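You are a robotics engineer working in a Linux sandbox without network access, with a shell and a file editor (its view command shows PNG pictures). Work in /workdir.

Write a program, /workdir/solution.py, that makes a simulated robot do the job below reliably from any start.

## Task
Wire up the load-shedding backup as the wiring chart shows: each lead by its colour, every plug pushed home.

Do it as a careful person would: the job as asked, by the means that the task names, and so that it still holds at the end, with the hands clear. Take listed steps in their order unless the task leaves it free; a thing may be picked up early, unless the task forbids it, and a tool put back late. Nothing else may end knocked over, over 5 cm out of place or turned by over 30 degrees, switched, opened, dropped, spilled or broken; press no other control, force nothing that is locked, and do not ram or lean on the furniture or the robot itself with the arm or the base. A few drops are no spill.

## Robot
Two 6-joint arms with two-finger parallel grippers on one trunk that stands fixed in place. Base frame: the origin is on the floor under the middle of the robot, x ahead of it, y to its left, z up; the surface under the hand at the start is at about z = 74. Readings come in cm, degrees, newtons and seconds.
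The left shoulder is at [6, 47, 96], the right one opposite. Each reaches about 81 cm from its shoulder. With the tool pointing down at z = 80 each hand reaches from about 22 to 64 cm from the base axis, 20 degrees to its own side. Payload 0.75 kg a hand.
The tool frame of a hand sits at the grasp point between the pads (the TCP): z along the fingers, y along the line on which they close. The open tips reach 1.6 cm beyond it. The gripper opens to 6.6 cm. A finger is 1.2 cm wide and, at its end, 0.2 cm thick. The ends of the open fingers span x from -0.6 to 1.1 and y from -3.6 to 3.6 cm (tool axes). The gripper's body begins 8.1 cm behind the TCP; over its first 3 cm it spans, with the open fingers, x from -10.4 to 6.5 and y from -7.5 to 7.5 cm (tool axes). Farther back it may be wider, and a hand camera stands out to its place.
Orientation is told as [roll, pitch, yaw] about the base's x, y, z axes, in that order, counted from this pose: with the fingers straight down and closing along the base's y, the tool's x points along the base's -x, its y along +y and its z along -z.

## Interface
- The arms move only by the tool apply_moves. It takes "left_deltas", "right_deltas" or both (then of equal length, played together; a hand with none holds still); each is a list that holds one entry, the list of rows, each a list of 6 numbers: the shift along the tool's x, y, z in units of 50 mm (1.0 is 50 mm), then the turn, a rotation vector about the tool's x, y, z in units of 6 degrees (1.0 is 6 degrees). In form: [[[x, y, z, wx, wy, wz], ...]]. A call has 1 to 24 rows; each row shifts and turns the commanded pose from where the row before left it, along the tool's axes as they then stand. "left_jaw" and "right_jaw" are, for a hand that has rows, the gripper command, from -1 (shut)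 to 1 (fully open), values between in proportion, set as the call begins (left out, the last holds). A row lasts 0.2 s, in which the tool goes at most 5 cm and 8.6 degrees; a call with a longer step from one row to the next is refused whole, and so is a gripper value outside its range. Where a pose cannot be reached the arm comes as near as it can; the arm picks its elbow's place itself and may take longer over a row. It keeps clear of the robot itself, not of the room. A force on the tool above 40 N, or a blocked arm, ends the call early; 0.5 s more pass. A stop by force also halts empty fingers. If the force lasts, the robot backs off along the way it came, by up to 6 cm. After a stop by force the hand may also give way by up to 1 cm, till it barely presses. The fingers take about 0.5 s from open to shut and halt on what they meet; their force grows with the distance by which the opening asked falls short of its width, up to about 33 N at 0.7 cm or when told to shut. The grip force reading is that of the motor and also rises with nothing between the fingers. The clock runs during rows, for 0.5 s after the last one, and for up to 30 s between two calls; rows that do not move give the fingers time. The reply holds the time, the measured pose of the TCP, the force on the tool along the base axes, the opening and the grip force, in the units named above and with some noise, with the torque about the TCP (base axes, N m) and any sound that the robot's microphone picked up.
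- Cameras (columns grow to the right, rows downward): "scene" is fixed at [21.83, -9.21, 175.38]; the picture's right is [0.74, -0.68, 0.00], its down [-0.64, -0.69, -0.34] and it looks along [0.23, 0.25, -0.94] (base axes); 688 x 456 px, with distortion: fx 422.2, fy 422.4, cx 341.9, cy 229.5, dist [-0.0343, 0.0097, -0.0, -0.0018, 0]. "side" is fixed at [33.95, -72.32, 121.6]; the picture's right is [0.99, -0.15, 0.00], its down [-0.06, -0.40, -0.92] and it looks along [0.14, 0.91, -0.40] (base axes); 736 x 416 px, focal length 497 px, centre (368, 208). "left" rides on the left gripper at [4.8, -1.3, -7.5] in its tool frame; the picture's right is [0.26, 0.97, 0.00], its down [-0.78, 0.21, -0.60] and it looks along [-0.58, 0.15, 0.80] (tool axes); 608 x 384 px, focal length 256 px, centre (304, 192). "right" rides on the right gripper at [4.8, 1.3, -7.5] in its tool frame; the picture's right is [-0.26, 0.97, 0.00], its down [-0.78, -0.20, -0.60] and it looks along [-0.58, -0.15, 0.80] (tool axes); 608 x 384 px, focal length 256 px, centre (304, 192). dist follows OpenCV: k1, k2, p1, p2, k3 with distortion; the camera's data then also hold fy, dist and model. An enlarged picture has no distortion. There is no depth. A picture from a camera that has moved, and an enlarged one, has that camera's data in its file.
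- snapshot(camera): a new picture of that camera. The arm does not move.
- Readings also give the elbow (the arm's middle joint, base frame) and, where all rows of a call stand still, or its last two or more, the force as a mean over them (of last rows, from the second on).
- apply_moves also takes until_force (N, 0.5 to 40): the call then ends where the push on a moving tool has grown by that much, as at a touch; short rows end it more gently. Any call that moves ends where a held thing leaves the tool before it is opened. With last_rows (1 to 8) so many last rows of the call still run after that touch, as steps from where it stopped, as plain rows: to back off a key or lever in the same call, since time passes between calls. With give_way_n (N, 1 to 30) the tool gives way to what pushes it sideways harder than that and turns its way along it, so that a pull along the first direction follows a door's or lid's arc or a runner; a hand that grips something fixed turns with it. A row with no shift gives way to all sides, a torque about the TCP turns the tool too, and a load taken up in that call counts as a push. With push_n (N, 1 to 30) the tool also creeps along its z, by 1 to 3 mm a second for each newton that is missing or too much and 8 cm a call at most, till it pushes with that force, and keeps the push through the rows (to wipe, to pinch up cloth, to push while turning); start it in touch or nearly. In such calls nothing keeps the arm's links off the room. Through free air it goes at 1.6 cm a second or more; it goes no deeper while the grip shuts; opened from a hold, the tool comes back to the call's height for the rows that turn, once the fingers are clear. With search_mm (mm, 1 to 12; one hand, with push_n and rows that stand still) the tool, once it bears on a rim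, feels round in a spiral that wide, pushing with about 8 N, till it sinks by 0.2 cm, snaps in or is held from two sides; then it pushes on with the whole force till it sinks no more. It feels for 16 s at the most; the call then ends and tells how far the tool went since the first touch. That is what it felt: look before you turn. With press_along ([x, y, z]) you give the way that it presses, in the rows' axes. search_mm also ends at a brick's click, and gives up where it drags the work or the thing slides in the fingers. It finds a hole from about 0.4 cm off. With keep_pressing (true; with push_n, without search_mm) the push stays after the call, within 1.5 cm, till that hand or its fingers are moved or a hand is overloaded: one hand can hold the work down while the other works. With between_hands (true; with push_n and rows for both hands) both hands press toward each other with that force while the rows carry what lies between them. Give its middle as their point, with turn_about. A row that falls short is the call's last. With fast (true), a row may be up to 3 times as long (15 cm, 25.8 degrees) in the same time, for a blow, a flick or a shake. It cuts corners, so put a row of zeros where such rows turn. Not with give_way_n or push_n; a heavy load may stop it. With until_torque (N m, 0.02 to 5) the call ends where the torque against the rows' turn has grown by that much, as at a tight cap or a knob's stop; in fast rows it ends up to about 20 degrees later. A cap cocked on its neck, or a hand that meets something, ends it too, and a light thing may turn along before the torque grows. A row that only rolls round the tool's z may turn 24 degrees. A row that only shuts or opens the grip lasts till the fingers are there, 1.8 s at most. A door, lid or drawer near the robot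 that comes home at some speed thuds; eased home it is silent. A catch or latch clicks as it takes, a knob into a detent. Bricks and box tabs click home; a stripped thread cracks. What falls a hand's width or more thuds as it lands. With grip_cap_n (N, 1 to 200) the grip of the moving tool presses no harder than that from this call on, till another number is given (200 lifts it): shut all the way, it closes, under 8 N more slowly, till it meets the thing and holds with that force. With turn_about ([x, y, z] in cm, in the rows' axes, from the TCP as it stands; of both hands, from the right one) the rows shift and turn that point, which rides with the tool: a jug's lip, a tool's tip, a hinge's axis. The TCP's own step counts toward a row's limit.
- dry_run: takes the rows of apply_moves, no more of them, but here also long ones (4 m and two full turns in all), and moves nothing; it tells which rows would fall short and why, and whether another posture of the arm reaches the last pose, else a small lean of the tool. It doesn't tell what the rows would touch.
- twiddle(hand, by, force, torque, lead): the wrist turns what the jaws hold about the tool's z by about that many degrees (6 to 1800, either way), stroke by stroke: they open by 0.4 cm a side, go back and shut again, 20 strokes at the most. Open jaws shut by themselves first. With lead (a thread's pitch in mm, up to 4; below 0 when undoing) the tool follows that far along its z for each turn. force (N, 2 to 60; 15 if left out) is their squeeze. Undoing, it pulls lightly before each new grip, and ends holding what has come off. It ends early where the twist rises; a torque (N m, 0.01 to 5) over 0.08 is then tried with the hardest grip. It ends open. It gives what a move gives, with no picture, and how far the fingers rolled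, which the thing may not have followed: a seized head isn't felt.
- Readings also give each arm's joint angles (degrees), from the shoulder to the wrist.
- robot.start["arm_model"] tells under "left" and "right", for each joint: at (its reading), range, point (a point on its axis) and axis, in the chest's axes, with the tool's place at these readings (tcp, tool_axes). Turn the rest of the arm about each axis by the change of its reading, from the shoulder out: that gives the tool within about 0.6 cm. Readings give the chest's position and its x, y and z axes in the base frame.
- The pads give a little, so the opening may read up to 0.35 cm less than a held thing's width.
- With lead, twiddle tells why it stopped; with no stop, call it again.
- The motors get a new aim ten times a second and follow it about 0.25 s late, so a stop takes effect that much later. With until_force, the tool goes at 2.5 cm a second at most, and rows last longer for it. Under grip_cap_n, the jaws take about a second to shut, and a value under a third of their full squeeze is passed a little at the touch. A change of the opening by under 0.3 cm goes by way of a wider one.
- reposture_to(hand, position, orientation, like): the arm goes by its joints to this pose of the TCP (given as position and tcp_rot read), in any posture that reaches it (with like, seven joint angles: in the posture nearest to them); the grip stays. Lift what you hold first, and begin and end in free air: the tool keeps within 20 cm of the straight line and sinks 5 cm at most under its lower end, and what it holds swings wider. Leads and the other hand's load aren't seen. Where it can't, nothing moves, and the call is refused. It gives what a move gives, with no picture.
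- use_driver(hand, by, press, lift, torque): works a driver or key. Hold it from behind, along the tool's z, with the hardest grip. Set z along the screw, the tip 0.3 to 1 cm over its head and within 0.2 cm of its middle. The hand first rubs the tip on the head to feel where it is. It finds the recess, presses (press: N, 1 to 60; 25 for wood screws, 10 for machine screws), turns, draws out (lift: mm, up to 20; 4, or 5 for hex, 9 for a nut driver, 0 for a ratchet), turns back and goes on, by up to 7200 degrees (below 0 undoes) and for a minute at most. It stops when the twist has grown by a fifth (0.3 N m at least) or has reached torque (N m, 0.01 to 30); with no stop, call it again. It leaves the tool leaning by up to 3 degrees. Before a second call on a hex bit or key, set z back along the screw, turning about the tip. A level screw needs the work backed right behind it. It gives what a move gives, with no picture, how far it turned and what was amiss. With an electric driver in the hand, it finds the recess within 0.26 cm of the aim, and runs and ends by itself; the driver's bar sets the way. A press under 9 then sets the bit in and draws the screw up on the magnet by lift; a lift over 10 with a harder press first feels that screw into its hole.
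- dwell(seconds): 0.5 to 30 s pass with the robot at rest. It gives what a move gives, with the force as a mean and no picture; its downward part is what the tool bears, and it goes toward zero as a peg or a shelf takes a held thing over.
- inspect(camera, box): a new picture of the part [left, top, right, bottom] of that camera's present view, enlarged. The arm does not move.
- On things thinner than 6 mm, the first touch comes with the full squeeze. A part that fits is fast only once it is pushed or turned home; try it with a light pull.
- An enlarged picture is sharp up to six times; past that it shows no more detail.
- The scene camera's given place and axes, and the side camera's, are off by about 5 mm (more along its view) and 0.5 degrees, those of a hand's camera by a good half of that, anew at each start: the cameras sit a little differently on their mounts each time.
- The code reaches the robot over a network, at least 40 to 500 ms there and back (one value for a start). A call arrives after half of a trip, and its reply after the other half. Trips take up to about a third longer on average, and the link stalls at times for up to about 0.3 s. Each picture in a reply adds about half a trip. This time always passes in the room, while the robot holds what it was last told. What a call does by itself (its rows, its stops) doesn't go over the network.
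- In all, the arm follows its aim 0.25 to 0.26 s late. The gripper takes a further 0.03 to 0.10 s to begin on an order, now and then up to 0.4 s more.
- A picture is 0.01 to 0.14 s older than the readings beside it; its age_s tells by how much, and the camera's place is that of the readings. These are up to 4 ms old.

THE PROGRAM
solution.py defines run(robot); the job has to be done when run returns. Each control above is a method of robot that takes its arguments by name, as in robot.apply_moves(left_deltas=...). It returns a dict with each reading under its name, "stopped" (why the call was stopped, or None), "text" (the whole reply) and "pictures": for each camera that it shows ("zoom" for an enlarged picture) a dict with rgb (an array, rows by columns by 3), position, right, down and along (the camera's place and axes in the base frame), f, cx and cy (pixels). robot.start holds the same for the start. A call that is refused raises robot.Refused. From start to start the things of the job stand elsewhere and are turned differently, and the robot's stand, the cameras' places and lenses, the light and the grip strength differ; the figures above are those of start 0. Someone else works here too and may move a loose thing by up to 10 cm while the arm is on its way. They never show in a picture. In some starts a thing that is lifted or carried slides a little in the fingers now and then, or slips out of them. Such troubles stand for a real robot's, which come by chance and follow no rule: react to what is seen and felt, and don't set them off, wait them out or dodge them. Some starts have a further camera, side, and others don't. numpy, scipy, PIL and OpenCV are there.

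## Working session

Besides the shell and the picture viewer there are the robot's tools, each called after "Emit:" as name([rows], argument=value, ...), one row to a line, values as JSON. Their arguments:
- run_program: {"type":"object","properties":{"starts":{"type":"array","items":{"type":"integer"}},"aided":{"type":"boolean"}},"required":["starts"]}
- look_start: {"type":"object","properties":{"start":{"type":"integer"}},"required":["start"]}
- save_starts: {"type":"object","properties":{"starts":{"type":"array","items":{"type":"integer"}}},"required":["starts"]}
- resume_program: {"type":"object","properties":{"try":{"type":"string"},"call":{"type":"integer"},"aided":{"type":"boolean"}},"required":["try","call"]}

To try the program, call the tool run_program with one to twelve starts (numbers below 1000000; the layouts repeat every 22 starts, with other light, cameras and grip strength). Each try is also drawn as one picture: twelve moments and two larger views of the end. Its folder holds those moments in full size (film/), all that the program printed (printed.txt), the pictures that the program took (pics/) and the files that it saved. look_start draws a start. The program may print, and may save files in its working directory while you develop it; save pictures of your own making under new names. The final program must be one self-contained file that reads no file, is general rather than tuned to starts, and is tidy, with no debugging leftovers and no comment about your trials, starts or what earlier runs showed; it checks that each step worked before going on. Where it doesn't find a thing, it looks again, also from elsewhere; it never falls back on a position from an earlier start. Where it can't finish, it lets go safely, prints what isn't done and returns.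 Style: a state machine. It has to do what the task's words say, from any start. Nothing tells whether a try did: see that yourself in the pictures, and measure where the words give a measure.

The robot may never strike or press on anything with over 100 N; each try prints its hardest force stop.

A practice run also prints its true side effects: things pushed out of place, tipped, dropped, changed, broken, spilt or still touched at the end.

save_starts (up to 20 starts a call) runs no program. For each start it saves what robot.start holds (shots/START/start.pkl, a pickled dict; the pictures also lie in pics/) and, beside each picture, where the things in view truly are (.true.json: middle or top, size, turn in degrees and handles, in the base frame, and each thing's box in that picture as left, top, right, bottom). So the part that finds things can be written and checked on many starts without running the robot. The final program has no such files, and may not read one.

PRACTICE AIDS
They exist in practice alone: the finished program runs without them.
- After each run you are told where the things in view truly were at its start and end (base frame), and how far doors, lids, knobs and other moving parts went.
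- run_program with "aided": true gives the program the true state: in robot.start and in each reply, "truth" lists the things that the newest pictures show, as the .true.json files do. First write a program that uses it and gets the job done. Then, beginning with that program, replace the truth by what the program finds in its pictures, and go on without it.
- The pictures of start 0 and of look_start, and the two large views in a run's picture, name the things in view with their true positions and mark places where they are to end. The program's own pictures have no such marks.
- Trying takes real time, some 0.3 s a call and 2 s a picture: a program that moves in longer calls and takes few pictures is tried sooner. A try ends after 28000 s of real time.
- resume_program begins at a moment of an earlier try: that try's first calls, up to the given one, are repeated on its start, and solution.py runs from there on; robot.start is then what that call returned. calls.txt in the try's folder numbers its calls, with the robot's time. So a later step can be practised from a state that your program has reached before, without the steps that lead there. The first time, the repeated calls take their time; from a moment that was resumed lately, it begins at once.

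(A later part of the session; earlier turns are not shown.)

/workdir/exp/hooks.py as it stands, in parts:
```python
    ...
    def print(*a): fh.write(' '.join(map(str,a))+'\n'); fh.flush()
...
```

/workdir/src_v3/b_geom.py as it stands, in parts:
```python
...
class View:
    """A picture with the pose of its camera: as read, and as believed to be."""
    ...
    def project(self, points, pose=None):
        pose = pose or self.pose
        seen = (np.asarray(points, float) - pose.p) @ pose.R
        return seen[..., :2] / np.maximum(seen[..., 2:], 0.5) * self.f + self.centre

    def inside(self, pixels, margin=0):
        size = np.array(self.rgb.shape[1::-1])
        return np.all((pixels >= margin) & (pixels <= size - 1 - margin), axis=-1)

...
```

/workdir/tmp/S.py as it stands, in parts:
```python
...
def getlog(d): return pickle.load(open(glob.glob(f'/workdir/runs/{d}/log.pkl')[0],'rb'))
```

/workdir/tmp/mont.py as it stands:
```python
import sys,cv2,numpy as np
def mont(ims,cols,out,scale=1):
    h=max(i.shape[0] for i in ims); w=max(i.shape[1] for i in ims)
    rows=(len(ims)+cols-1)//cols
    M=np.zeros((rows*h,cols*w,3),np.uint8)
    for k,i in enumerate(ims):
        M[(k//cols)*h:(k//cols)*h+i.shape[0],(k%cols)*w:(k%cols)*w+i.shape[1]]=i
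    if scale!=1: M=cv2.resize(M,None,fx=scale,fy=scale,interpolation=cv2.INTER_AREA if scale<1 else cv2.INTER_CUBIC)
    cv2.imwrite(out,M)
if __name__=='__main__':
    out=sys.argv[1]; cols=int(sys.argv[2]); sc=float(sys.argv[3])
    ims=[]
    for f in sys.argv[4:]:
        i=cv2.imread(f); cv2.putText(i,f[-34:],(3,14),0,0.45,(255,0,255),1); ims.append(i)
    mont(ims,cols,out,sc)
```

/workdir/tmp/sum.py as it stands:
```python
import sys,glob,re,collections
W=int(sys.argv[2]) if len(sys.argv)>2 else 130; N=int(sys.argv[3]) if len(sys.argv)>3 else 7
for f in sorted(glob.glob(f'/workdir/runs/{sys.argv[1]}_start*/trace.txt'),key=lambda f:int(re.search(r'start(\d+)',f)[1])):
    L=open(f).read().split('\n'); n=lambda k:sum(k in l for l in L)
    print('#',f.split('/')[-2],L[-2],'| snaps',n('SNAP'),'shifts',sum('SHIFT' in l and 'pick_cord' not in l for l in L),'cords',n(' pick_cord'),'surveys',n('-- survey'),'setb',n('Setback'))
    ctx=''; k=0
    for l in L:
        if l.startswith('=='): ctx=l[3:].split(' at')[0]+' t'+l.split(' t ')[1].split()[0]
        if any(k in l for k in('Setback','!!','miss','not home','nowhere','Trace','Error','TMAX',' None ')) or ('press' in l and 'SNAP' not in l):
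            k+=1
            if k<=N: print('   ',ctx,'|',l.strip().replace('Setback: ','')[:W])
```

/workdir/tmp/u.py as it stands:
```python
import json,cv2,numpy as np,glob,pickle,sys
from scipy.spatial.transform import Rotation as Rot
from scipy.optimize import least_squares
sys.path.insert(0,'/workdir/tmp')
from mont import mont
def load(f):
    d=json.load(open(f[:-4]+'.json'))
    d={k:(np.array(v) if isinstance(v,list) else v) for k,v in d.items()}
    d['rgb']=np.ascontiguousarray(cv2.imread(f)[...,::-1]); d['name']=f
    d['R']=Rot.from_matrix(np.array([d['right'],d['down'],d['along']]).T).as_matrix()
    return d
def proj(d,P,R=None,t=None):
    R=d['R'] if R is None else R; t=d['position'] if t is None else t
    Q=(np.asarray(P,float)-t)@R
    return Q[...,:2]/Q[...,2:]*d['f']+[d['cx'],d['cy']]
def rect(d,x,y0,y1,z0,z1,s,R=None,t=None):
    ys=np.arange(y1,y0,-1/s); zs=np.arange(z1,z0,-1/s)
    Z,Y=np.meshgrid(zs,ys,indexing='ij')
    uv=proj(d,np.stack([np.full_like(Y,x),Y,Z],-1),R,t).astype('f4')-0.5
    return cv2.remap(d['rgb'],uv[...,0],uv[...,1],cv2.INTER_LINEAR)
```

```bash
cd /workdir && cp -r src src_v3; python3 tmp/sum.py 023 140 8
```

```text
# 023_start0 END t 805.3 pics 127 cpu 38 home 8 | snaps 9 shifts 1 cords 4 surveys 4 setb 2
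    yellow -> FIBRE LAN t199.9 | miss carry [0.44 -0.39 2.55 -0.04 -0.03 0.00] at [-8.9 -2.3 4.9] rows 16 call 134 q [45.3 63.4  0.  37.  -8.9 77.2 48.6] |
    white -> BATTERY USB t674.4 | the white plug is not where it was seen.
    white -> BATTERY USB t689.2 | the white plug is not where it was seen.
    white -> BATTERY USB t698.8 | !! carry ['pop'] call 404
    white -> BATTERY USB t698.8 | The white plug is not home in LAMP USB.
    white -> LAMP USB t773.5 | TMAX
# 023_start1 END t 713.0 pics 134 cpu 34 home 10 | snaps 10 shifts 1 cords 6 surveys 3 setb 1
    blue -> FIBRE 9 V t174.6 | miss align [0.39 0.98 2.62 0.03 -0.03 0.00] at [-6.4 1.7 8.4] rows 6 call 121 q [ 51.7  39.9   0.   81.8 -39.   43.6  75.1] |
    red -> BATTERY 12 V t391.8 | !! locate ['thud'] call 249
    red -> BATTERY 12 V t391.8 | the red plug is not where it was seen.
    red -> BATTERY 12 V t402.2 | miss pick_cord [-0.60 0.65 -2.42 0.02 0.03 0.00] at [-13.7 14.3 1.7] rows 6 call 264 q [ 54.5  62.    0.   46.3  -8.3  77.7 133.6] |
    red -> BATTERY 12 V t402.2 | miss pick_cord [-0.68 0.61 -2.35 0.02 0.03 0.00] at [-13.6 14.3 1.7] rows 4 call 265 q [ 54.3  62.1   0.   46.3  -8.2  77.6 133.5] |
# 023_start2 END t 529.4 pics 113 cpu 25 home 10 | snaps 10 shifts 1 cords 0 surveys 1 setb 1
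    blue -> BATTERY 9 V t96.4 | the fingers shut to 0.87 cm, not on the blue lead.
    blue -> BATTERY 9 V t96.4 | miss recover [0.75 -0.57 2.37 -0.02 -0.04 -0.01] at [-11.9 31.9 9.6] rows 14 call 78 q [ 25.8  21.8   0.  105.2  -3.9  55.4  25.4] |
# 023_start3 END t 599.6 pics 123 cpu 29 home 10 | snaps 10 shifts 2 cords 2 surveys 1 setb 0
# 023_start4 END t 820.0 pics 137 cpu 34 home 10 | snaps 10 shifts 1 cords 5 surveys 3 setb 3
    red -> ROUTER 12 V t133.1 | miss pick [1.83 0.25 -3.35 -0.01 0.01 -0.02] at [-15.3 8.4 3.3] rows 9 call 97 q [ 69.3  70.5   0.   31.7 -37.   70.1  79.7] |
    red -> ROUTER 12 V t133.1 | miss pick [1.80 0.31 -3.13 -0.01 0.01 -0.02] at [-15.3 8.3 3.0] rows 4 call 98 q [ 69.3  70.5   0.   32.1 -37.   69.9  79.8] |
    red -> ROUTER 12 V t133.1 | the fingers shut to 0.0 cm, not on the red lead.
    red -> ROUTER 12 V t133.1 | miss recover [0.05 0.45 2.77 0.03 -0.01 -0.00] at [-17.0 8.0 9.2] rows 4 call 100 q [ 68.3  66.2   0.   26.4 -27.1  81.5  68.3] |
    red -> ROUTER 12 V t187.0 | miss pick [0.09 -0.38 -2.49 -0.03 0.00 0.01] at [-14.3 5.2 7.5] rows 3 call 124 q [ 66.3  65.6   0.   32.  -32.1  79.4  86.7] |
    blue -> FIBRE 9 V t298.1 | the blue plug is not where it was seen.
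    yellow -> FIBRE LAN t615.0 | the yellow plug has slid in the fingers.
    yellow -> FIBRE LAN t615.0 | miss recover [0.23 0.38 2.71 0.03 -0.03 -0.01] at [-10.1 -3.5 9.3] rows 4 call 383 q [49.6 58.4  0.  38.3 -4.3 86.9 47.3] |
# 023_start6 END t 812.9 pics 139 cpu 37 home 10 | snaps 10 shifts 3 cords 1 surveys 2 setb 3
    white -> LAMP USB t155.3 | press (20, 6) from [-0.28 0.05 -0.04] went [0.41 -0.45 0.34] no 18s q45 [-10.4  31.1]
    white -> LAMP USB t155.3 | miss push [-1.81 1.13 -1.88 0.01 0.07 0.02] at [-4.0 36.4 9.1] rows 7 call 115 q [ 10.5  18.7   0.  120.2 -23.2  11.9  27.1] |
    red -> BATTERY 12 V t594.5 | the red plug is not where it was seen.
    red -> BATTERY 12 V t615.4 | miss pick [-0.67 0.32 -3.51 -0.01 0.02 -0.01] at [-2.3 -14.8 3.2] rows 8 call 358 q [38.5 55.3  0.  56.  -1.2 62.  32.1] | stops so far: 2, 
    red -> BATTERY 12 V t615.4 | the right arm was stopped in row 6 (right hand): the force on the tool passed its limit at 43 N (the readings are from after the stop); the 
    red -> BATTERY 12 V t663.0 | the fingers shut to 0.0 cm, not on the red lead.
    red -> BATTERY 12 V t663.0 | miss recover [0.47 -0.61 3.06 -0.04 -0.02 0.00] at [-12.0 -5.4 8.9] rows 6 call 386 q [ 57.5  60.9   0.   35.2 -15.6  80.5  58.7] | stops so
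    red -> BATTERY 12 V t724.7 | miss locate [-0.25 0.17 -2.79 0.04 0.02 -0.00] at [-14.7 1.1 16.0] rows 12 call 407 q [51.9 38.8  0.  62.3 -3.7 77.  51.8] | stops so far: 2
# 023_start12 END t 804.0 pics 139 cpu 36 home 10 | snaps 11 shifts 1 cords 3 surveys 3 setb 0
    blue -> FIBRE 9 V t63.8 | press (20, 6) from [-0.12 0.01 0.02] went [1.66 -0.34 2.40] no 10s q45 [-9.8 72.7]
    blue -> FIBRE 9 V t63.8 | press (30, 2) from [1.55 -0.34 2.46] went [0.12 0.18 0.01] no 5s q45 [-8.7 72.9]
    blue -> FIBRE 9 V t63.8 | miss release [-0.47 -1.18 3.49 -0.03 -0.02 -0.01] at [-0.8 4.4 7.6] rows 3 call 67 q [45.3 64.   0.  31.6 -9.4 71.  49.8] |
    blue -> FIBRE 9 V t63.8 | The blue plug is not home in FIBRE 9 V.
    red -> ROUTER 12 V t559.5 | !! carry ['pop'] call 334
    red -> ROUTER 12 V t559.5 | The yellow plug is not home in FIBRE LAN.
    red -> BATTERY 12 V t754.9 | TMAX
# 023_start18 END t 586.1 pics 121 cpu 29 home 10 | snaps 10 shifts 2 cords 1 surveys 2 setb 1
    yellow -> ROUTER WAN t359.3 | the yellow plug is not where it was seen.
```

```bash
cd /workdir && ls runs/023_start6/film | tail -3; python3 - <<'E'
import cv2,glob,numpy as np
im=cv2.imread('/workdir/runs/023_start6/film.png'); print(im.shape)
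print([cv2.imread(f).shape for f in sorted(glob.glob('/workdir/runs/023_start6/film/*'))[-2:]])
E
grep -v "hold s0\.[89]\|hold s1\|bear n" runs/023_start6/trace.txt | sed -n '/t 4[0-9][0-9]/,$p' | cut -c1-150 | head -70
```

```text
09_577s.png
10_749s.png
11_813s.png
(1000, 1280, 3)
[(400, 640, 3), (400, 640, 3)]
-- stage t 406.3 pic 68
== yellow -> FIBRE LAN at [-19.2 -25.8] h 32 t 409.8 call 230 
-- stage t 412.6 pic 70
== yellow -> FIBRE LAN at [-22.0 -28.0] h 23 t 415.3 call 234 
 pick right -8 at [-22.0 -28.0 0.5] h 23 sc 1.00 SHIFT to [-11.1 -29.0] h 0 pic 72
   close s1.00 [-0.00 0.10 -0.08] [0.7 0.5 0.4] pic 73
== yellow -> FIBRE LAN at [-12.5 -29.0] h 0 t 442.2 call 248 
 pick right -36 at [-12.5 -29.1 0.8] h -1 sc 1.00  pic 74
   close s1.00 [-0.00 0.10 0.17] [-0.2 2.3 -0.5] pic 75
   press (20, 6) from [-0.32 -0.06 -0.15] went [1.68 0.16 0.08] SNAP 4s q45 [-29.2  61.3]  
   gap FIBRE LAN -0.02 n42 s1.00 pic 81
== yellow -> ROUTER WAN at [-14.3 -33.7] h 30 t 487.9 call 276 
== yellow -> ROUTER WAN at [-14.9 -33.2] h -66 t 492.5 call 278 
 pick right -28 at [-15.1 -33.5 0.5] h -66 sc 0.99  pic 83
   close s0.97 [-0.06 0.04 -0.13] [0.3 0.5 -0.2] pic 84
   press (20, 6) from [-0.24 -0.03 -0.03] went [1.48 0.07 0.02] SNAP 4s q45 [-24.7  37.8]  
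   gap ROUTER WAN 0.07 n30 s1.00 pic 90
== red -> ROUTER 12 V at [-8.4 -0.7] h -7 t 543.2 call 307 
== red -> ROUTER 12 V at [-10.3 -1.6] h 51 t 546.8 call 309 
 pick right -28 at [-10.3 -1.4 0.1] h 51 sc 1.00  pic 92
   close s1.00 [-0.32 0.11 0.10] [-0.8 0.9 -0.2] pic 93
   hold s0.77 [-0.10 -0.01 -0.05] pitch -1 nose [-3.65 0.12 0.80] [0.3 -1.5 0.4] pic 95
   press (20, 6) from [-0.19 0.11 -0.03] went [1.06 -0.05 0.02] SNAP 4s q45 [-22.   49.3]  
   gap ROUTER 12 V 0.03 n41 s1.00 pic 99
== red -> BATTERY 12 V at [-6.9 8.2] h -8 t 594.5 call 337 
Setback: the red plug is not where it was seen.
-- recover t 602.4 pic 100
-- survey t 602.4 pic 100
-- stage t 612.8 pic 103
== red -> BATTERY 12 V at [-2.3 -14.6] h 8 t 615.4 call 350 
 pick right -8 at [-2.3 -14.6 0.2] h 7 sc 0.84 SHIFT to [-6.6 -6.6] h 0 pic 105
   close s1.00 [-0.19 0.13 0.04] [-1.2 1.1 0.1] pic 106
   miss pick [-0.67 0.32 -3.51 -0.01 0.02 -0.01] at [-2.3 -14.8 3.2] rows 8 call 358 q [38.5 55.3  0.  56.  -1.2 62.  32.1] | stops so far: 2, the har
Setback: the right arm was stopped in row 6 (right hand): the force on the tool passed its limit at 43 N (the readings are from after the stop); the c
-- recover t 629.9 pic 106
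-- stage t 631.7 pic 106
== red -> BATTERY 12 V at [-2.3 -14.6] h 7 t 633.6 call 361 CORD
   cord at [-5.4 -15.1] h 12 behind 4.6
 pick_cord right -8 at [-2.2 -14.6 0.2] h 7 sc 0.85 SHIFT to [-8.1 -5.6] h 0 pic 108
   width 0.31
== red -> BATTERY 12 V at [-9.5 -5.6] h 0 t 663.0 call 374 
 pick left -28 at [-10.0 -5.4 0.4] h 17 sc 1.00  pic 109
   close s1.00 [-0.04 0.11 0.16] [1.4 7.9 -1.1] pic 110
   width 0.0
Setback: the fingers shut to 0.0 cm, not on the red lead.
-- recover t 683.1 pic 110
   miss recover [0.47 -0.61 3.06 -0.04 -0.02 0.00] at [-12.0 -5.4 8.9] rows 6 call 386 q [ 57.5  60.9   0.   35.2 -15.6  80.5  58.7] | stops so far: 2
-- stage t 688.4 pic 110
== red -> BATTERY 12 V at [-10.0 -5.4] h 17 t 695.5 call 391 
 pick right -40 at [-10.6 -5.2 0.8] h 24 sc 1.00 SHIFT to [-8.1 0.0] h 0 pic 112
   close s1.00 [0.23 0.13 0.15] [1.4 5.8 -0.1] pic 113
== red -> BATTERY 12 V at [-9.5 0.0] h 0 t 724.7 call 405 
   miss locate [-0.25 0.17 -2.79 0.04 0.02 -0.00] at [-14.7 1.1 16.0] rows 12 call 407 q [51.9 38.8  0.  62.3 -3.7 77.  51.8] | stops so far: 2, the h
== red -> BATTERY 12 V at [-10.0 -0.7] h 38 t 732.8 call 409 
 pick left -16 at [-9.9 -0.5 0.2] h 37 sc 0.99  pic 115
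   close s1.00 [-0.07 -0.03 -0.07] [2.2 -0.7 -0.3] pic 116
   press (20, 6) from [-0.23 -0.02 0.07] went [1.09 -0.06 -0.06] SNAP 4s q45 [-10.6  57.9]  
   gap BATTERY 12 V -0.02 n35 s1.00 pic 122
-- check t 779.5 pic 122
   gap LAMP USB 0.08 n18 s0.86 pic 124
   gap BATTERY USB None n31 s0.66 pic 126
   gap BATTERY USB -0.01 n26 s0.74 pic 128
   gap BATTERY 9 V 0.02 n26 s1.00 pic 129
   gap BATTERY 12 V -0.07 n26 s1.00 pic 130
   gap FIBRE 9 V -0.10 n46 s1.00 pic 132
   gap FIBRE LAN 0.13 n46 s0.90 pic 133
   gap ROUTER 12 V 0.23 n31 s1.00 pic 135
   gap ROUTER WAN 0.05 n31 s1.00 pic 136
   gap ROUTER LAN -0.01 n31 s1.00 pic 137
   gap PHONE LAN -0.00 n20 s1.00 pic 139
```

View /workdir/runs/023_start6/film.png

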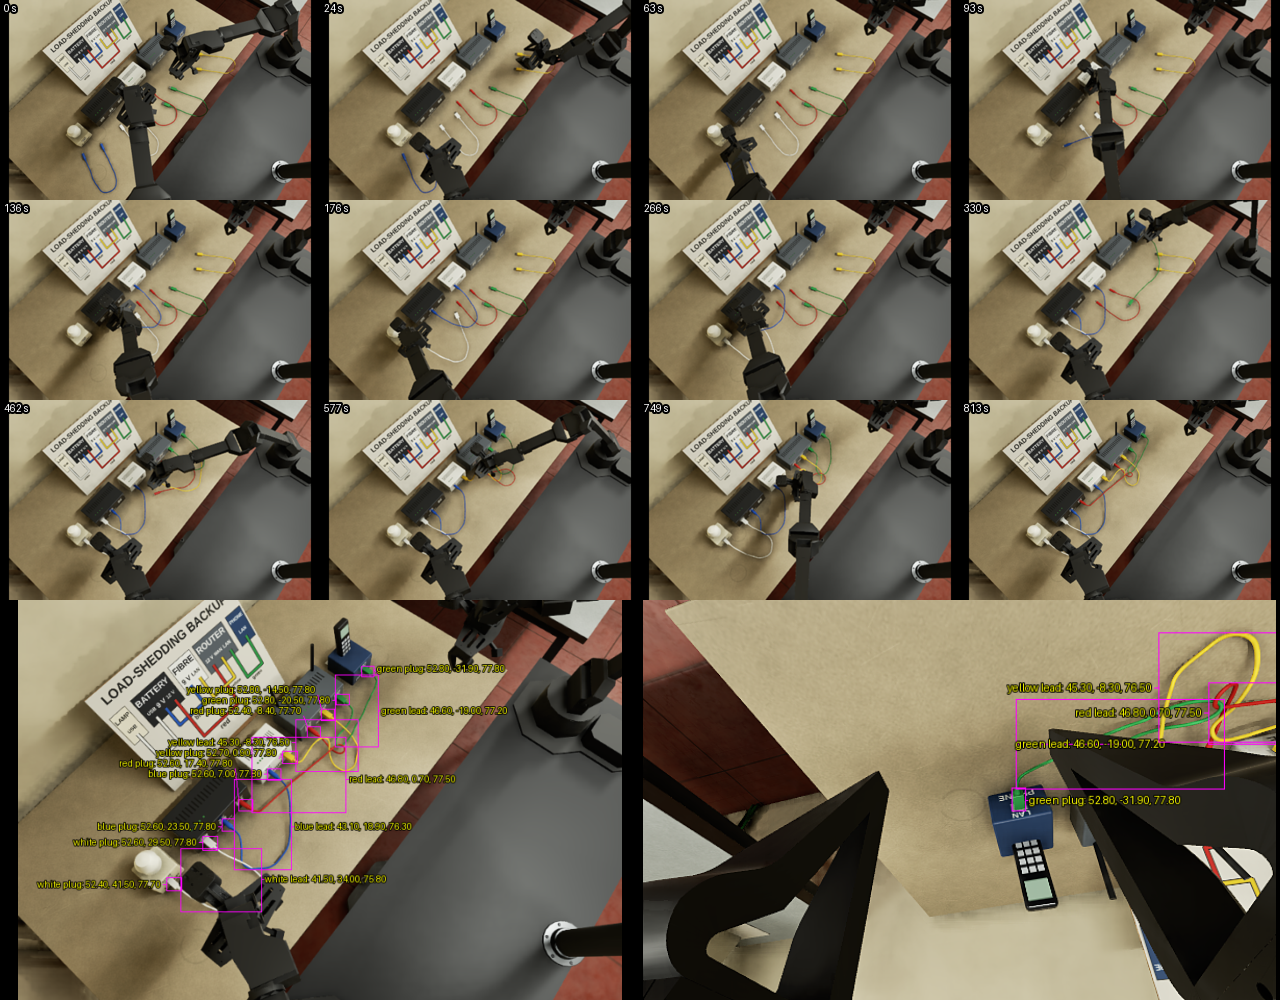

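```bash
cd /workdir && grep -v "hold s\|bear n\|close s\|gap" runs/023_start6/trace.txt | sed -n '1,/t 406/p' | cut -c1-120 | tail -22; python3 - <<'E'
import pickle
L=pickle.load(open('/workdir/runs/023_start6/log.pkl','rb'))
print([(e['n'],e['state'][:3]) for e in L if e['state'] in('locate','stage','survey') and e['n']>44])
E
```

```text
   press (20, 6) from [-0.13 -0.06 0.00] went [1.05 -0.06 -0.02] SNAP 4s q45 [-15.7  68. ]  
== blue -> BATTERY 9 V at [-3.9 43.4] h -22 t 100.0 call 62 
== blue -> BATTERY 9 V at [-8.9 33.1] h 63 t 105.1 call 64 
 pick left -28 at [-8.7 33.1 0.2] h 61 sc 0.97  pic 22
   press (20, 6) from [-0.27 -0.15 -0.06] went [1.17 0.09 -0.01] SNAP 6s q45 [-27.8  34.2]  
== white -> LAMP USB at [-8.5 22.3] h -13 t 155.3 call 92 
 pick left -24 at [-8.6 22.3 0.3] h -12 sc 1.00  pic 30
   press (20, 6) from [-0.28 0.05 -0.04] went [0.41 -0.45 0.34] no 18s q45 [-10.4  31.1]  
   miss push [-1.81 1.13 -1.88 0.01 0.07 0.02] at [-4.0 36.4 9.1] rows 7 call 115 q [ 10.5  18.7   0.  120.2 -23.2  11.9
   press (20, 8) from [-0.13 0.13 0.03] went [0.72 -0.14 -0.37] SNAP 3s q45 [-18.3  16.5]  
== white -> BATTERY USB at [-10.5 13.1] h -13 t 241.0 call 136 
== white -> BATTERY USB at [-10.0 13.8] h -48 t 244.7 call 138 
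 pick left -24 at [-10.1 13.8 0.4] h -48 sc 0.92  pic 44
   press (20, 6) from [-0.14 0.10 0.05] went [0.93 -0.17 -0.05] SNAP 4s q45 [-20.3  32.1]  
== green -> PHONE LAN at [-15.7 -8.7] h 16 t 293.0 call 166 
 pick right -28 at [-15.6 -8.7 0.4] h 17 sc 1.00  pic 52
   press (20, 6) from [-0.08 0.06 -0.12] went [1.47 -0.04 0.04] SNAP 6s q45 [-13.2  26.8]  
== green -> ROUTER LAN at [-18.4 -0.0] h 18 t 346.6 call 195 
== green -> ROUTER LAN at [-18.6 -2.4] h 98 t 351.3 call 198 
 pick right -28 at [-19.0 -2.1 0.5] h 97 sc 1.00  pic 61
   press (20, 6) from [-0.33 -0.08 -0.08] went [1.71 0.04 0.00] SNAP 7s q45 [-23.2  31.7]  
-- stage t 406.3 pic 68
[(52, 'loc'), (60, 'loc'), (61, 'loc'), (69, 'sta'), (70, 'loc'), (71, 'sta'), (72, 'loc'), (74, 'loc'), (82, 'loc'), (83, 'loc'), (91, 'loc'), (92, 'loc'), (100, 'loc'), (101, 'sur'), (102, 'sur'), (103, 'sur'), (104, 'sta'), (105, 'loc'), (107, 'sta'), (108, 'loc'), (109, 'loc'), (111, 'sta'), (112, 'loc'), (114, 'loc'), (115, 'loc')]
```

```bash
cd /workdir && d=runs/023_start6/dbg; python3 tmp/mont.py tmp/m.png 3 0.75 $d/052.jpg $d/060.jpg $d/061.jpg $d/069.jpg $d/074.jpg $d/082.jpg $d/091.jpg $d/100.jpg $d/105.jpg
```

```text
(no output)
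```

View /workdir/tmp/m.png

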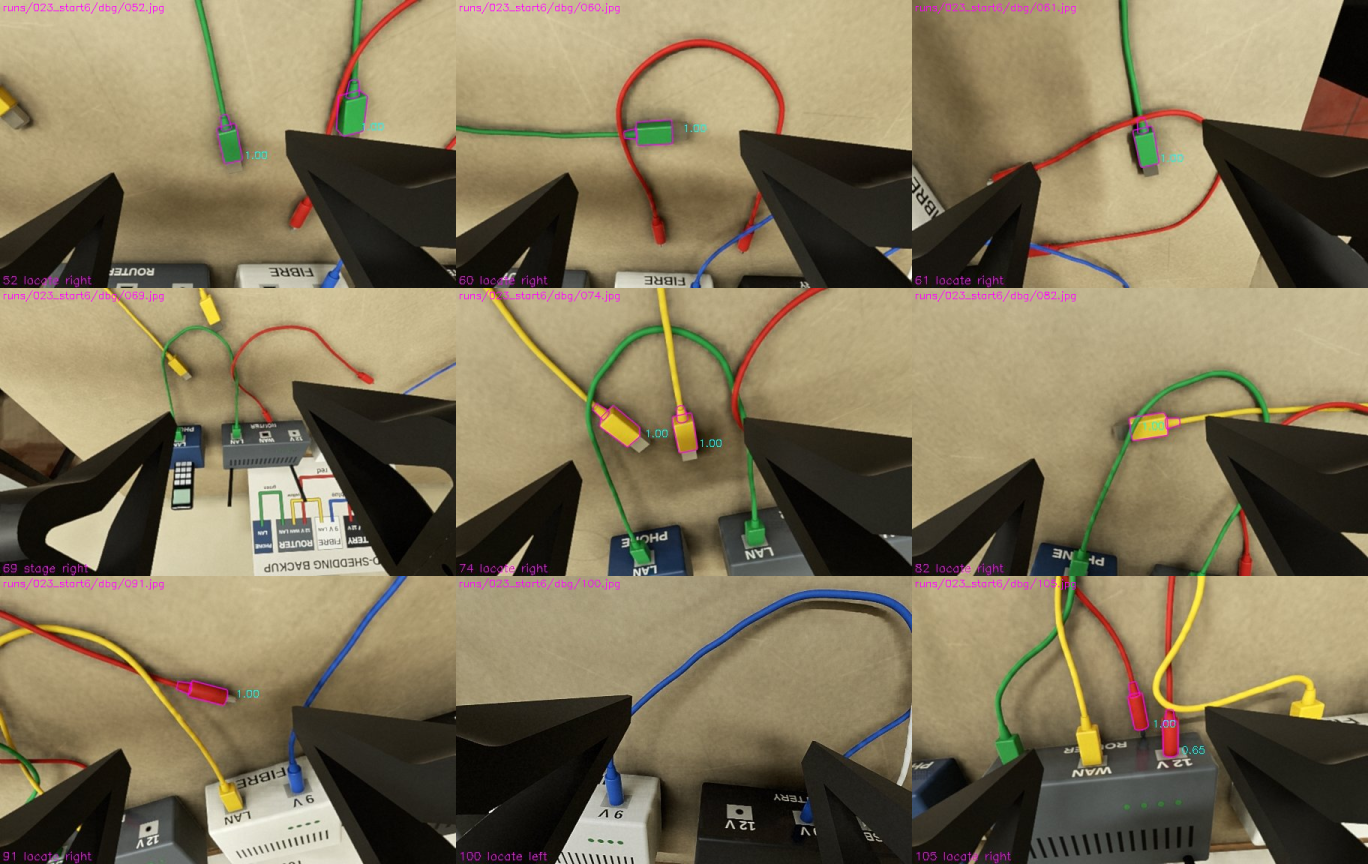

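```bash
cd /workdir && for n in 0 12; do echo "## $n"; grep -v "hold s\|bear n\|close s\|gap \|SNAP\|-- stage\|cord at" runs/023_start$n/trace.txt | cut -c1-105 | sed 's/ sc [0-9.]*//; s/ call [0-9]*//' | tail -52 | grep -v "^Not done"; done
```

```text
## 0
== yellow -> ROUTER WAN at [-9.6 -24.0] h -44 t 261.6 
 pick right -28 at [-9.6 -24.0 0.6] h -44  pic 44
== red -> ROUTER 12 V at [-17.3 7.6] h 12 t 318.0 
   ENTANGLED True pic 53
== red -> ROUTER 12 V at [-17.4 7.6] h 12 t 324.5 CORD
 pick_cord left -8 at [-17.4 7.7 0.9] h 12 SHIFT to [-17.2 -1.4] h 25 pic 55
   width 0.52
== red -> ROUTER 12 V at [-18.5 -2.0] h 25 t 361.3 
 pick right -40 at [-18.1 -2.4 0.8] h 14  pic 56
== red -> BATTERY 12 V at [-18.3 14.9] h 5 t 413.0 
== red -> BATTERY 12 V at [-18.0 10.2] h 70 t 420.6 
 pick left -28 at [-18.1 10.3 0.3] h 70  pic 65
== blue -> FIBRE 9 V at [-10.2 25.2] h 7 t 473.4 
 pick left -28 at [-10.2 25.3 0.5] h 7  pic 73
== blue -> BATTERY 9 V at [-11.3 34.5] h 6 t 521.9 
== blue -> BATTERY 9 V at [-11.9 31.6] h 68 t 526.5 
 pick left -28 at [-12.1 31.6 0.6] h 67  pic 82
== white -> LAMP USB at [-14.2 18.9] h 9 t 577.6 
== white -> LAMP USB at [-16.1 15.4] h 47 t 580.9 
   ENTANGLED True pic 91
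== white -> LAMP USB at [-16.2 15.4] h 47 t 588.1 CORD
 pick_cord left -8 at [-16.2 15.4 0.6] h 48 SHIFT to [-15.6 21.0] h 0 pic 93
   width 0.34
== white -> LAMP USB at [-17.0 21.0] h 0 t 623.2 
 pick left -28 at [-17.8 22.0 0.5] h 15  pic 94
== white -> BATTERY USB at [-10.1 10.2] h 15 t 674.4 
Setback: the white plug is not where it was seen.
-- recover t 678.5 pic 102
-- survey t 678.5 pic 102
== white -> BATTERY USB at [-14.3 2.4] h -61 t 681.4 
   ENTANGLED True pic 104
== white -> BATTERY USB at [-14.2 2.4] h -60 t 689.2 CORD
Setback: the white plug is not where it was seen.
-- recover t 692.7 pic 106
-- survey t 692.7 pic 106
== white -> BATTERY USB at [-14.3 2.4] h -60 t 698.8 CORD
 pick_cord left -8 at [-14.3 2.5 0.8] h -60 SHIFT to [-6.6 5.4] h 0 pic 109
   width 0.28
   !! carry ['pop']
-- check t 735.0 pic 109
The white plug is not home in LAMP USB.
-- survey t 760.3 pic 123
== white -> LAMP USB at [-6.2 19.8] h -1 t 767.1 
   ENTANGLED True pic 125
== white -> LAMP USB at [-6.4 19.9] h -1 t 773.5 CORD
 pick_cord left -8 at [-6.4 19.9 0.7] h -0 SHIFT to [-8.1 24.4] h 0 pic 127
   width 0.3
TMAX
-- finish t 803.0 pic 127
END t 805.3 pics 127 cpu 38 home 8
## 12
   press (30, 2) from [1.55 -0.34 2.46] went [0.12 0.18 0.01] no 5s q45 [-8.7 72.9]  
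   miss release [-0.47 -1.18 3.49 -0.03 -0.02 -0.01] at [-0.8 4.4 7.6] rows 3 q [45.3 64.   0.  3
The blue plug is not home in FIBRE 9 V.
-- survey t 119.4 pic 22
== blue -> FIBRE 9 V at [-1.8 3.2] h -16 t 127.7 
 pick left -28 at [-2.3 3.3 1.0] h -17  pic 25
== blue -> BATTERY 9 V at [-10.5 30.0] h 66 t 173.1 
 pick left -28 at [-10.7 29.8 0.7] h 57  pic 33
== white -> LAMP USB at [-9.7 21.6] h 12 t 221.8 
 pick left -24 at [-9.9 21.5 0.5] h 11  pic 41
== white -> BATTERY USB at [-8.1 12.5] h 11 t 267.5 
== white -> BATTERY USB at [-7.8 13.3] h -45 t 271.2 
 pick left -24 at [-7.7 13.2 0.7] h -45  pic 50
== green -> PHONE LAN at [-9.0 -9.6] h 27 t 316.9 
 pick right -28 at [-9.1 -9.4 0.6] h 29  pic 58
== green -> ROUTER LAN at [-13.9 -0.9] h 31 t 366.4 
== green -> ROUTER LAN at [-14.1 -1.8] h 64 t 370.8 
 pick right -28 at [-14.2 -1.8 0.7] h 64  pic 67
== yellow -> FIBRE LAN at [-7.2 -25.3] h -25 t 416.7 
   ENTANGLED True pic 75
== yellow -> FIBRE LAN at [-7.3 -25.3] h -24 t 422.8 CORD
 pick_cord right -8 at [-7.3 -25.3 0.7] h -24 SHIFT to [-5.1 -20.0] h 0 pic 77
   width 0.32
== yellow -> FIBRE LAN at [-6.5 -20.0] h 0 t 454.2 
 pick right -28 at [-6.7 -20.3 0.6] h -10  pic 78
== yellow -> ROUTER WAN at [-11.1 -34.6] h -44 t 500.3 
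== yellow -> ROUTER WAN at [-11.8 -31.6] h -66 t 504.2 
 pick right -28 at [-11.7 -31.6 0.5] h -66  pic 87
== red -> ROUTER 12 V at [-6.2 -3.3] h -6 t 553.8 
   ENTANGLED True pic 95
== red -> ROUTER 12 V at [-6.3 -4.4] h 11 t 559.5 CORD
 pick_cord right -8 at [-6.3 -4.4 0.7] h 12 SHIFT to [-8.1 0.4] h 0 pic 97
   width 0.36
   !! carry ['pop']
-- check t 591.6 pic 97
The yellow plug is not home in FIBRE LAN.
-- survey t 616.7 pic 110
== yellow -> FIBRE LAN at [-6.6 -1.6] h 34 t 621.1 
 pick right -28 at [-6.8 -1.8 1.3] h 35  pic 112
== red -> ROUTER 12 V at [-9.3 -0.5] h -14 t 666.1 
 pick right -28 at [-9.3 -0.4 0.6] h -18  pic 120
== red -> BATTERY 12 V at [-8.7 6.3] h 45 t 712.0 
   ENTANGLED True pic 128
== red -> BATTERY 12 V at [-8.0 5.0] h 42 t 722.9 CORD
 pick_cord left -8 at [-8.0 5.0 0.2] h 42 SHIFT to [-5.1 11.4] h 0 pic 130
   width 0.29
== red -> BATTERY 12 V at [-6.5 11.4] h 0 t 752.1 
== red -> BATTERY 12 V at [-7.4 13.2] h 34 t 754.9 
 pick left -28 at [-7.4 13.3 0.4] h 34  pic 132
TMAX
-- finish t 800.1 pic 139
END t 804.0 pics 139 cpu 36 home 10
```

```bash
cd /workdir && d=runs/023_start0/dbg; e=runs/023_start12/dbg; python3 tmp/mont.py tmp/m.png 3 0.75 $d/093.jpg $d/094.jpg $d/103.jpg $d/109.jpg $d/124.jpg $d/127.jpg $e/096.jpg $e/097.jpg $e/111.jpg
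```

```text
(no output)
```

View /workdir/tmp/m.png

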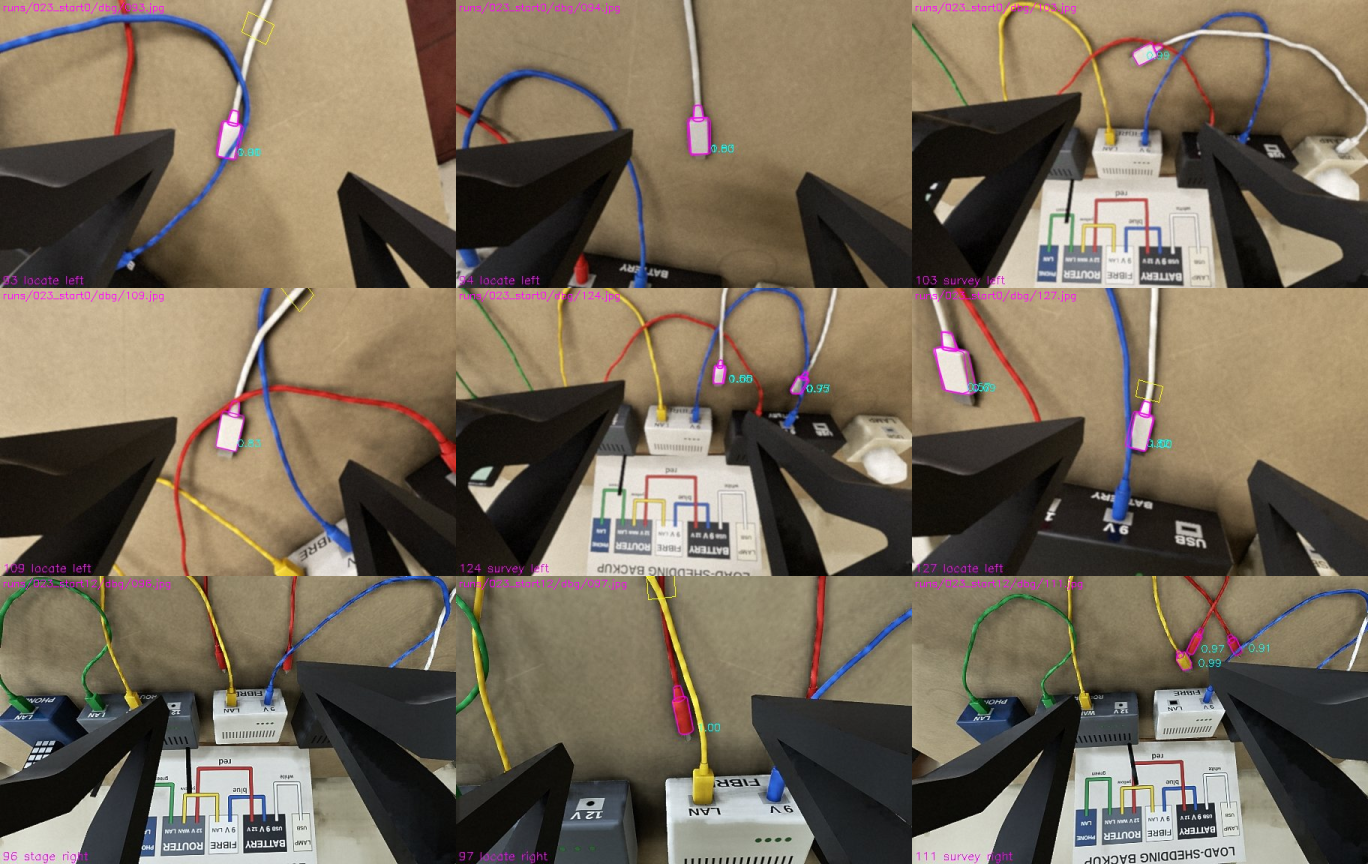

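```bash
cd /workdir && sed -n '3,16p' runs/023_start12/trace.txt | cut -c1-150; grep -B9 -A1 "slid in" runs/023_start4/trace.txt | cut -c1-130;  grep -B5 "0.87 cm" runs/023_start2/trace.txt | cut -c1-130; grep -B7 "thud" runs/023_start1/trace.txt | cut -c1-130; grep -h -B7 "shut to 0.0" runs/023_start4/trace.txt | cut -c1-130
```

```text
-- stage t 33.8 pic 9
== blue -> FIBRE 9 V at [-16.7 24.3] h -32 t 37.8 call 27 
 pick left -8 at [-16.9 24.2 0.8] h -31 sc 0.98 SHIFT to [-11.2 26.4] h -25 pic 11
   close s1.00 [0.15 -0.12 -0.10] [0.2 0.6 -0.2] pic 12
== blue -> FIBRE 9 V at [-12.5 27.0] h -25 t 63.8 call 41 
 pick left -20 at [-12.4 27.3 1.0] h -20 sc 0.97  pic 13
   close s1.00 [0.05 -0.12 0.11] [0.5 0.0 -0.2] pic 14
   bear n52 [-0.25 -0.10 -0.32] pic 15
   hold s0.93 [-0.14 -0.01 -0.16] pitch -1 nose [-3.49 0.05 0.04] [0.4 -1.3 -0.6] pic 16
   bear n22 [0.04 -0.02 0.11] pic 17
   hold s0.83 [-0.17 -0.00 -0.13] pitch -1 nose [-1.26 -0.09 0.21] [-0.2 0.9 0.7] pic 18
   press (20, 6) from [-0.12 0.01 0.02] went [1.66 -0.34 2.40] no 10s q45 [-9.8 72.7]  
   hold s0.20 [-0.17 -0.00 -0.13] pitch -1 nose [1.57 -0.38 2.50] [-1.0 -0.8 -0.5] pic 19
   press (30, 2) from [1.55 -0.34 2.46] went [0.12 0.18 0.01] no 5s q45 [-8.7 72.9]  
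   cord at [-13.9 -18.8] h -20 behind 7.8
 pick_cord right -8 at [-7.8 -20.6 1.6] h -15 sc 0.97 SHIFT to [-8.1 -25.6] h 0 pic 95
   width 0.3
== yellow -> FIBRE LAN at [-9.5 -25.6] h 0 t 613.5 call 363 
== yellow -> FIBRE LAN at [-10.4 -23.5] h 30 t 615.0 call 365 
 pick right -20 at [-10.4 -23.5 0.7] h 31 sc 1.00  pic 97
   close s1.00 [-0.16 0.04 0.32] [-0.4 -4.4 -0.4] pic 98
   bear n42 [-0.04 -0.07 -0.05] pic 99
   hold s0.96 [0.07 0.00 0.01] pitch -6 nose [-3.50 -0.00 0.54] [-0.8 -6.8 0.8] pic 100
Setback: the yellow plug has slid in the fingers.
-- recover t 639.6 pic 100
== blue -> BATTERY 9 V at [-9.1 35.6] h -5 t 92.9 call 65 
== blue -> BATTERY 9 V at [-10.3 33.5] h 65 t 96.4 call 67 
 pick left -28 at [-10.2 33.5 0.6] h 64 sc 0.96  pic 22
   close s0.98 [-0.08 0.02 0.07] [1.3 5.6 0.3] pic 23
   width 0.87
Setback: the fingers shut to 0.87 cm, not on the blue lead.
   width 0.32
== red -> BATTERY 12 V at [-8.0 13.0] h 0 t 357.8 call 227 
-- stage t 364.5 pic 65
== red -> BATTERY 12 V at [-9.1 14.4] h 54 t 366.6 call 233 
 pick left 0 at [-9.0 14.6 0.2] h 53 sc 1.00 SHIFT to [-9.6 22.4] h 0 pic 67
   close s1.00 [-0.07 0.05 -0.30] [0.9 -1.9 0.0] pic 68
== red -> BATTERY 12 V at [-11.0 22.4] h 0 t 391.8 call 247 
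   !! locate ['thud'] call 249
   gap BATTERY USB 0.07 n27 s1.00 pic 27
== red -> ROUTER 12 V at [-14.6 8.4] h 15 t 133.1 call 87 
 pick right -32 at [-14.1 8.6 0.3] h -3 sc 1.00  pic 28
   close s0.95 [0.01 -0.01 -0.07] [-0.6 -0.7 0.4] pic 29
   miss pick [1.83 0.25 -3.35 -0.01 0.01 -0.02] at [-15.3 8.4 3.3] rows 9 call 97 q [ 69.3  70.5   0.   31.7 -37.   70.1  79.7] | 
   miss pick [1.80 0.31 -3.13 -0.01 0.01 -0.02] at [-15.3 8.3 3.0] rows 4 call 98 q [ 69.3  70.5   0.   32.1 -37.   69.9  79.8] | 
   width 0.0
Setback: the fingers shut to 0.0 cm, not on the red lead.
```

```bash
cd /workdir && r=runs/023_start; python3 tmp/mont.py tmp/m.png 3 0.75 ${r}12/dbg/017.jpg ${r}12/dbg/018.jpg ${r}12/dbg/019.jpg ${r}2/dbg/023.jpg ${r}1/dbg/067.jpg ${r}1/dbg/069.jpg ${r}6/dbg/034.jpg ${r}6/dbg/035.jpg ${r}6/dbg/036.jpg; grep -B3 -A9 "no 18s" runs/023_start6/trace.txt | cut -c1-130 | grep -v miss
```

```text
   hold s0.77 [-0.11 -0.02 0.05] pitch -2 nose [-3.57 -0.41 0.51] [-0.6 -2.8 0.7] pic 33
   bear n10 [0.02 -0.01 0.02] pic 34
   hold s0.65 [-0.13 -0.01 -0.03] pitch 0 nose [-1.12 0.02 -0.08] [-0.2 2.5 0.5] pic 35
   press (20, 6) from [-0.28 0.05 -0.04] went [0.41 -0.45 0.34] no 18s q45 [-10.4  31.1]  
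   hold s0.88 [-0.21 0.04 -0.20] pitch 5 nose [-0.06 -0.25 -0.10] [1.8 10.5 2.1] pic 36
   bear n30 [-0.06 0.01 -0.02] pic 37
   hold s0.75 [-0.19 0.02 -0.20] pitch 4 nose [-3.48 -0.17 1.19] [-0.4 -2.2 -0.7] pic 38
   bear n8 [0.04 -0.04 -0.02] pic 39
   hold s0.74 [-0.20 0.01 -0.22] pitch 5 nose [-1.17 -0.08 -0.03] [0.1 0.6 0.1] pic 40
   press (20, 8) from [-0.13 0.13 0.03] went [0.72 -0.14 -0.37] SNAP 3s q45 [-18.3  16.5]  
   gap LAMP USB 0.08 n23 s0.86 pic 42
== white -> BATTERY USB at [-10.5 13.1] h -13 t 241.0 call 136 
```

View /workdir/tmp/m.png

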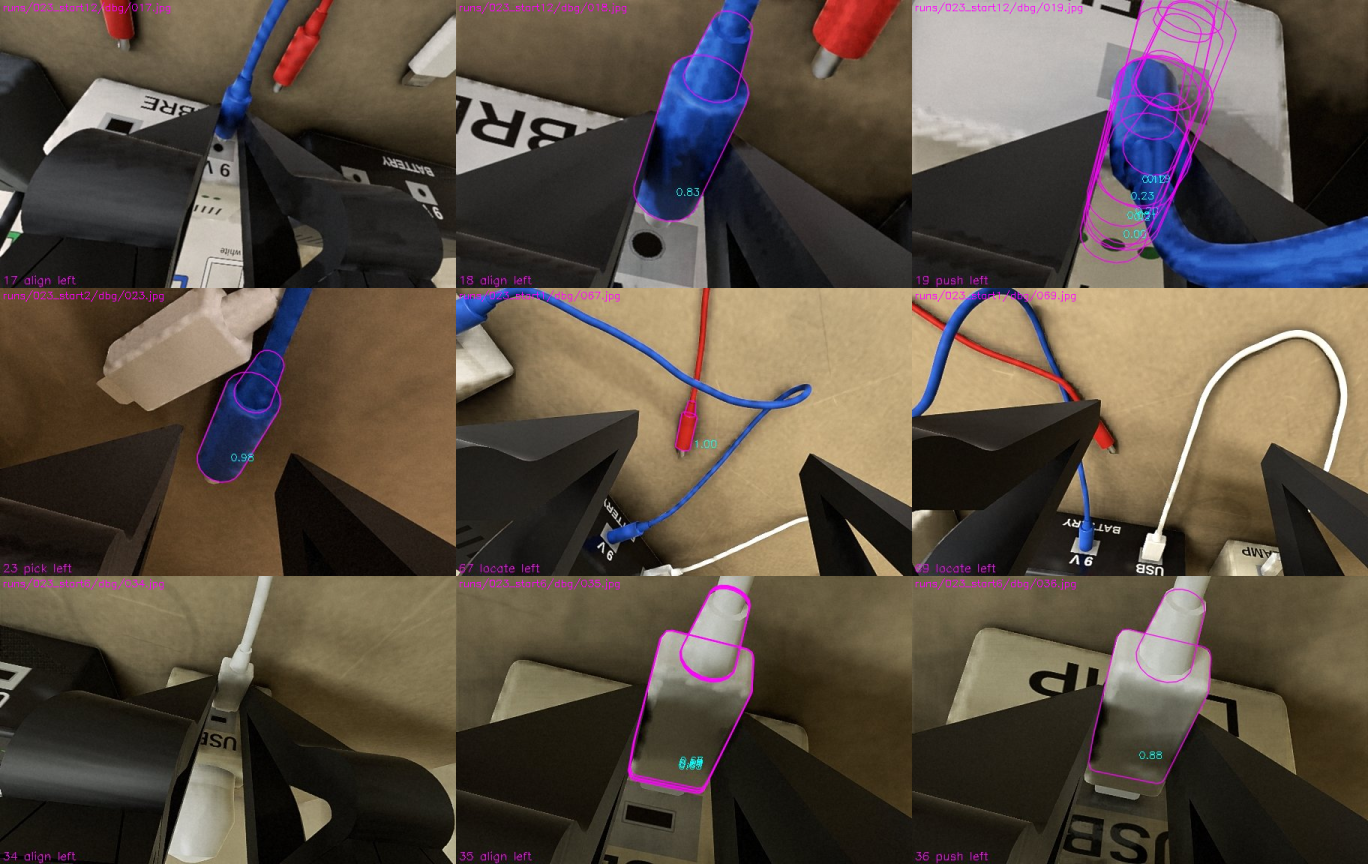

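```bash
cd /workdir
python3 - <<'E'
import sys; sys.path.insert(0,'/workdir/tmp')
from S import *
L=getlog('023_start6'); ims=[]
def grid_on(v,y,xs,zs):
    im=np.ascontiguousarray(v.rgb[...,::-1])
    for x in xs:
        for z in zs:
            p=v.project([x,y,z]); 
            if v.inside(p): cv2.circle(im,tuple(p.round().astype(int).tolist()),1,(255,0,255),-1)
    return im
s=pickle.load(open('/workdir/shots/2/start.pkl','rb'))
v=View(s['pictures']['side']) if 'side' in s['pictures'] else None
print(s['pictures'].keys(), s['right_position'], s['left_position'])
for n in (0,2,3,4):
    s=pickle.load(open(f'/workdir/shots/{n}/start.pkl','rb'))
    if 'side' in s['pictures']: ims.append(s['pictures']['side']['rgb'][...,::-1]); print(n,s['pictures']['side']['position'])
cv2.imwrite('/workdir/tmp/m.png',np.hstack(ims[:2]))
E
```

```text
dict_keys(['scene', 'right', 'left', 'side']) [27.09, -10.41, 107.21] [37.87, 17.7, 98.04]
0 [ 33.95 -72.32 121.60]
2 [   8.04 -157.65  122.60]
3 [ 31.03 -78.10 107.95]
4 [ 25.43 -87.02 108.88]
```

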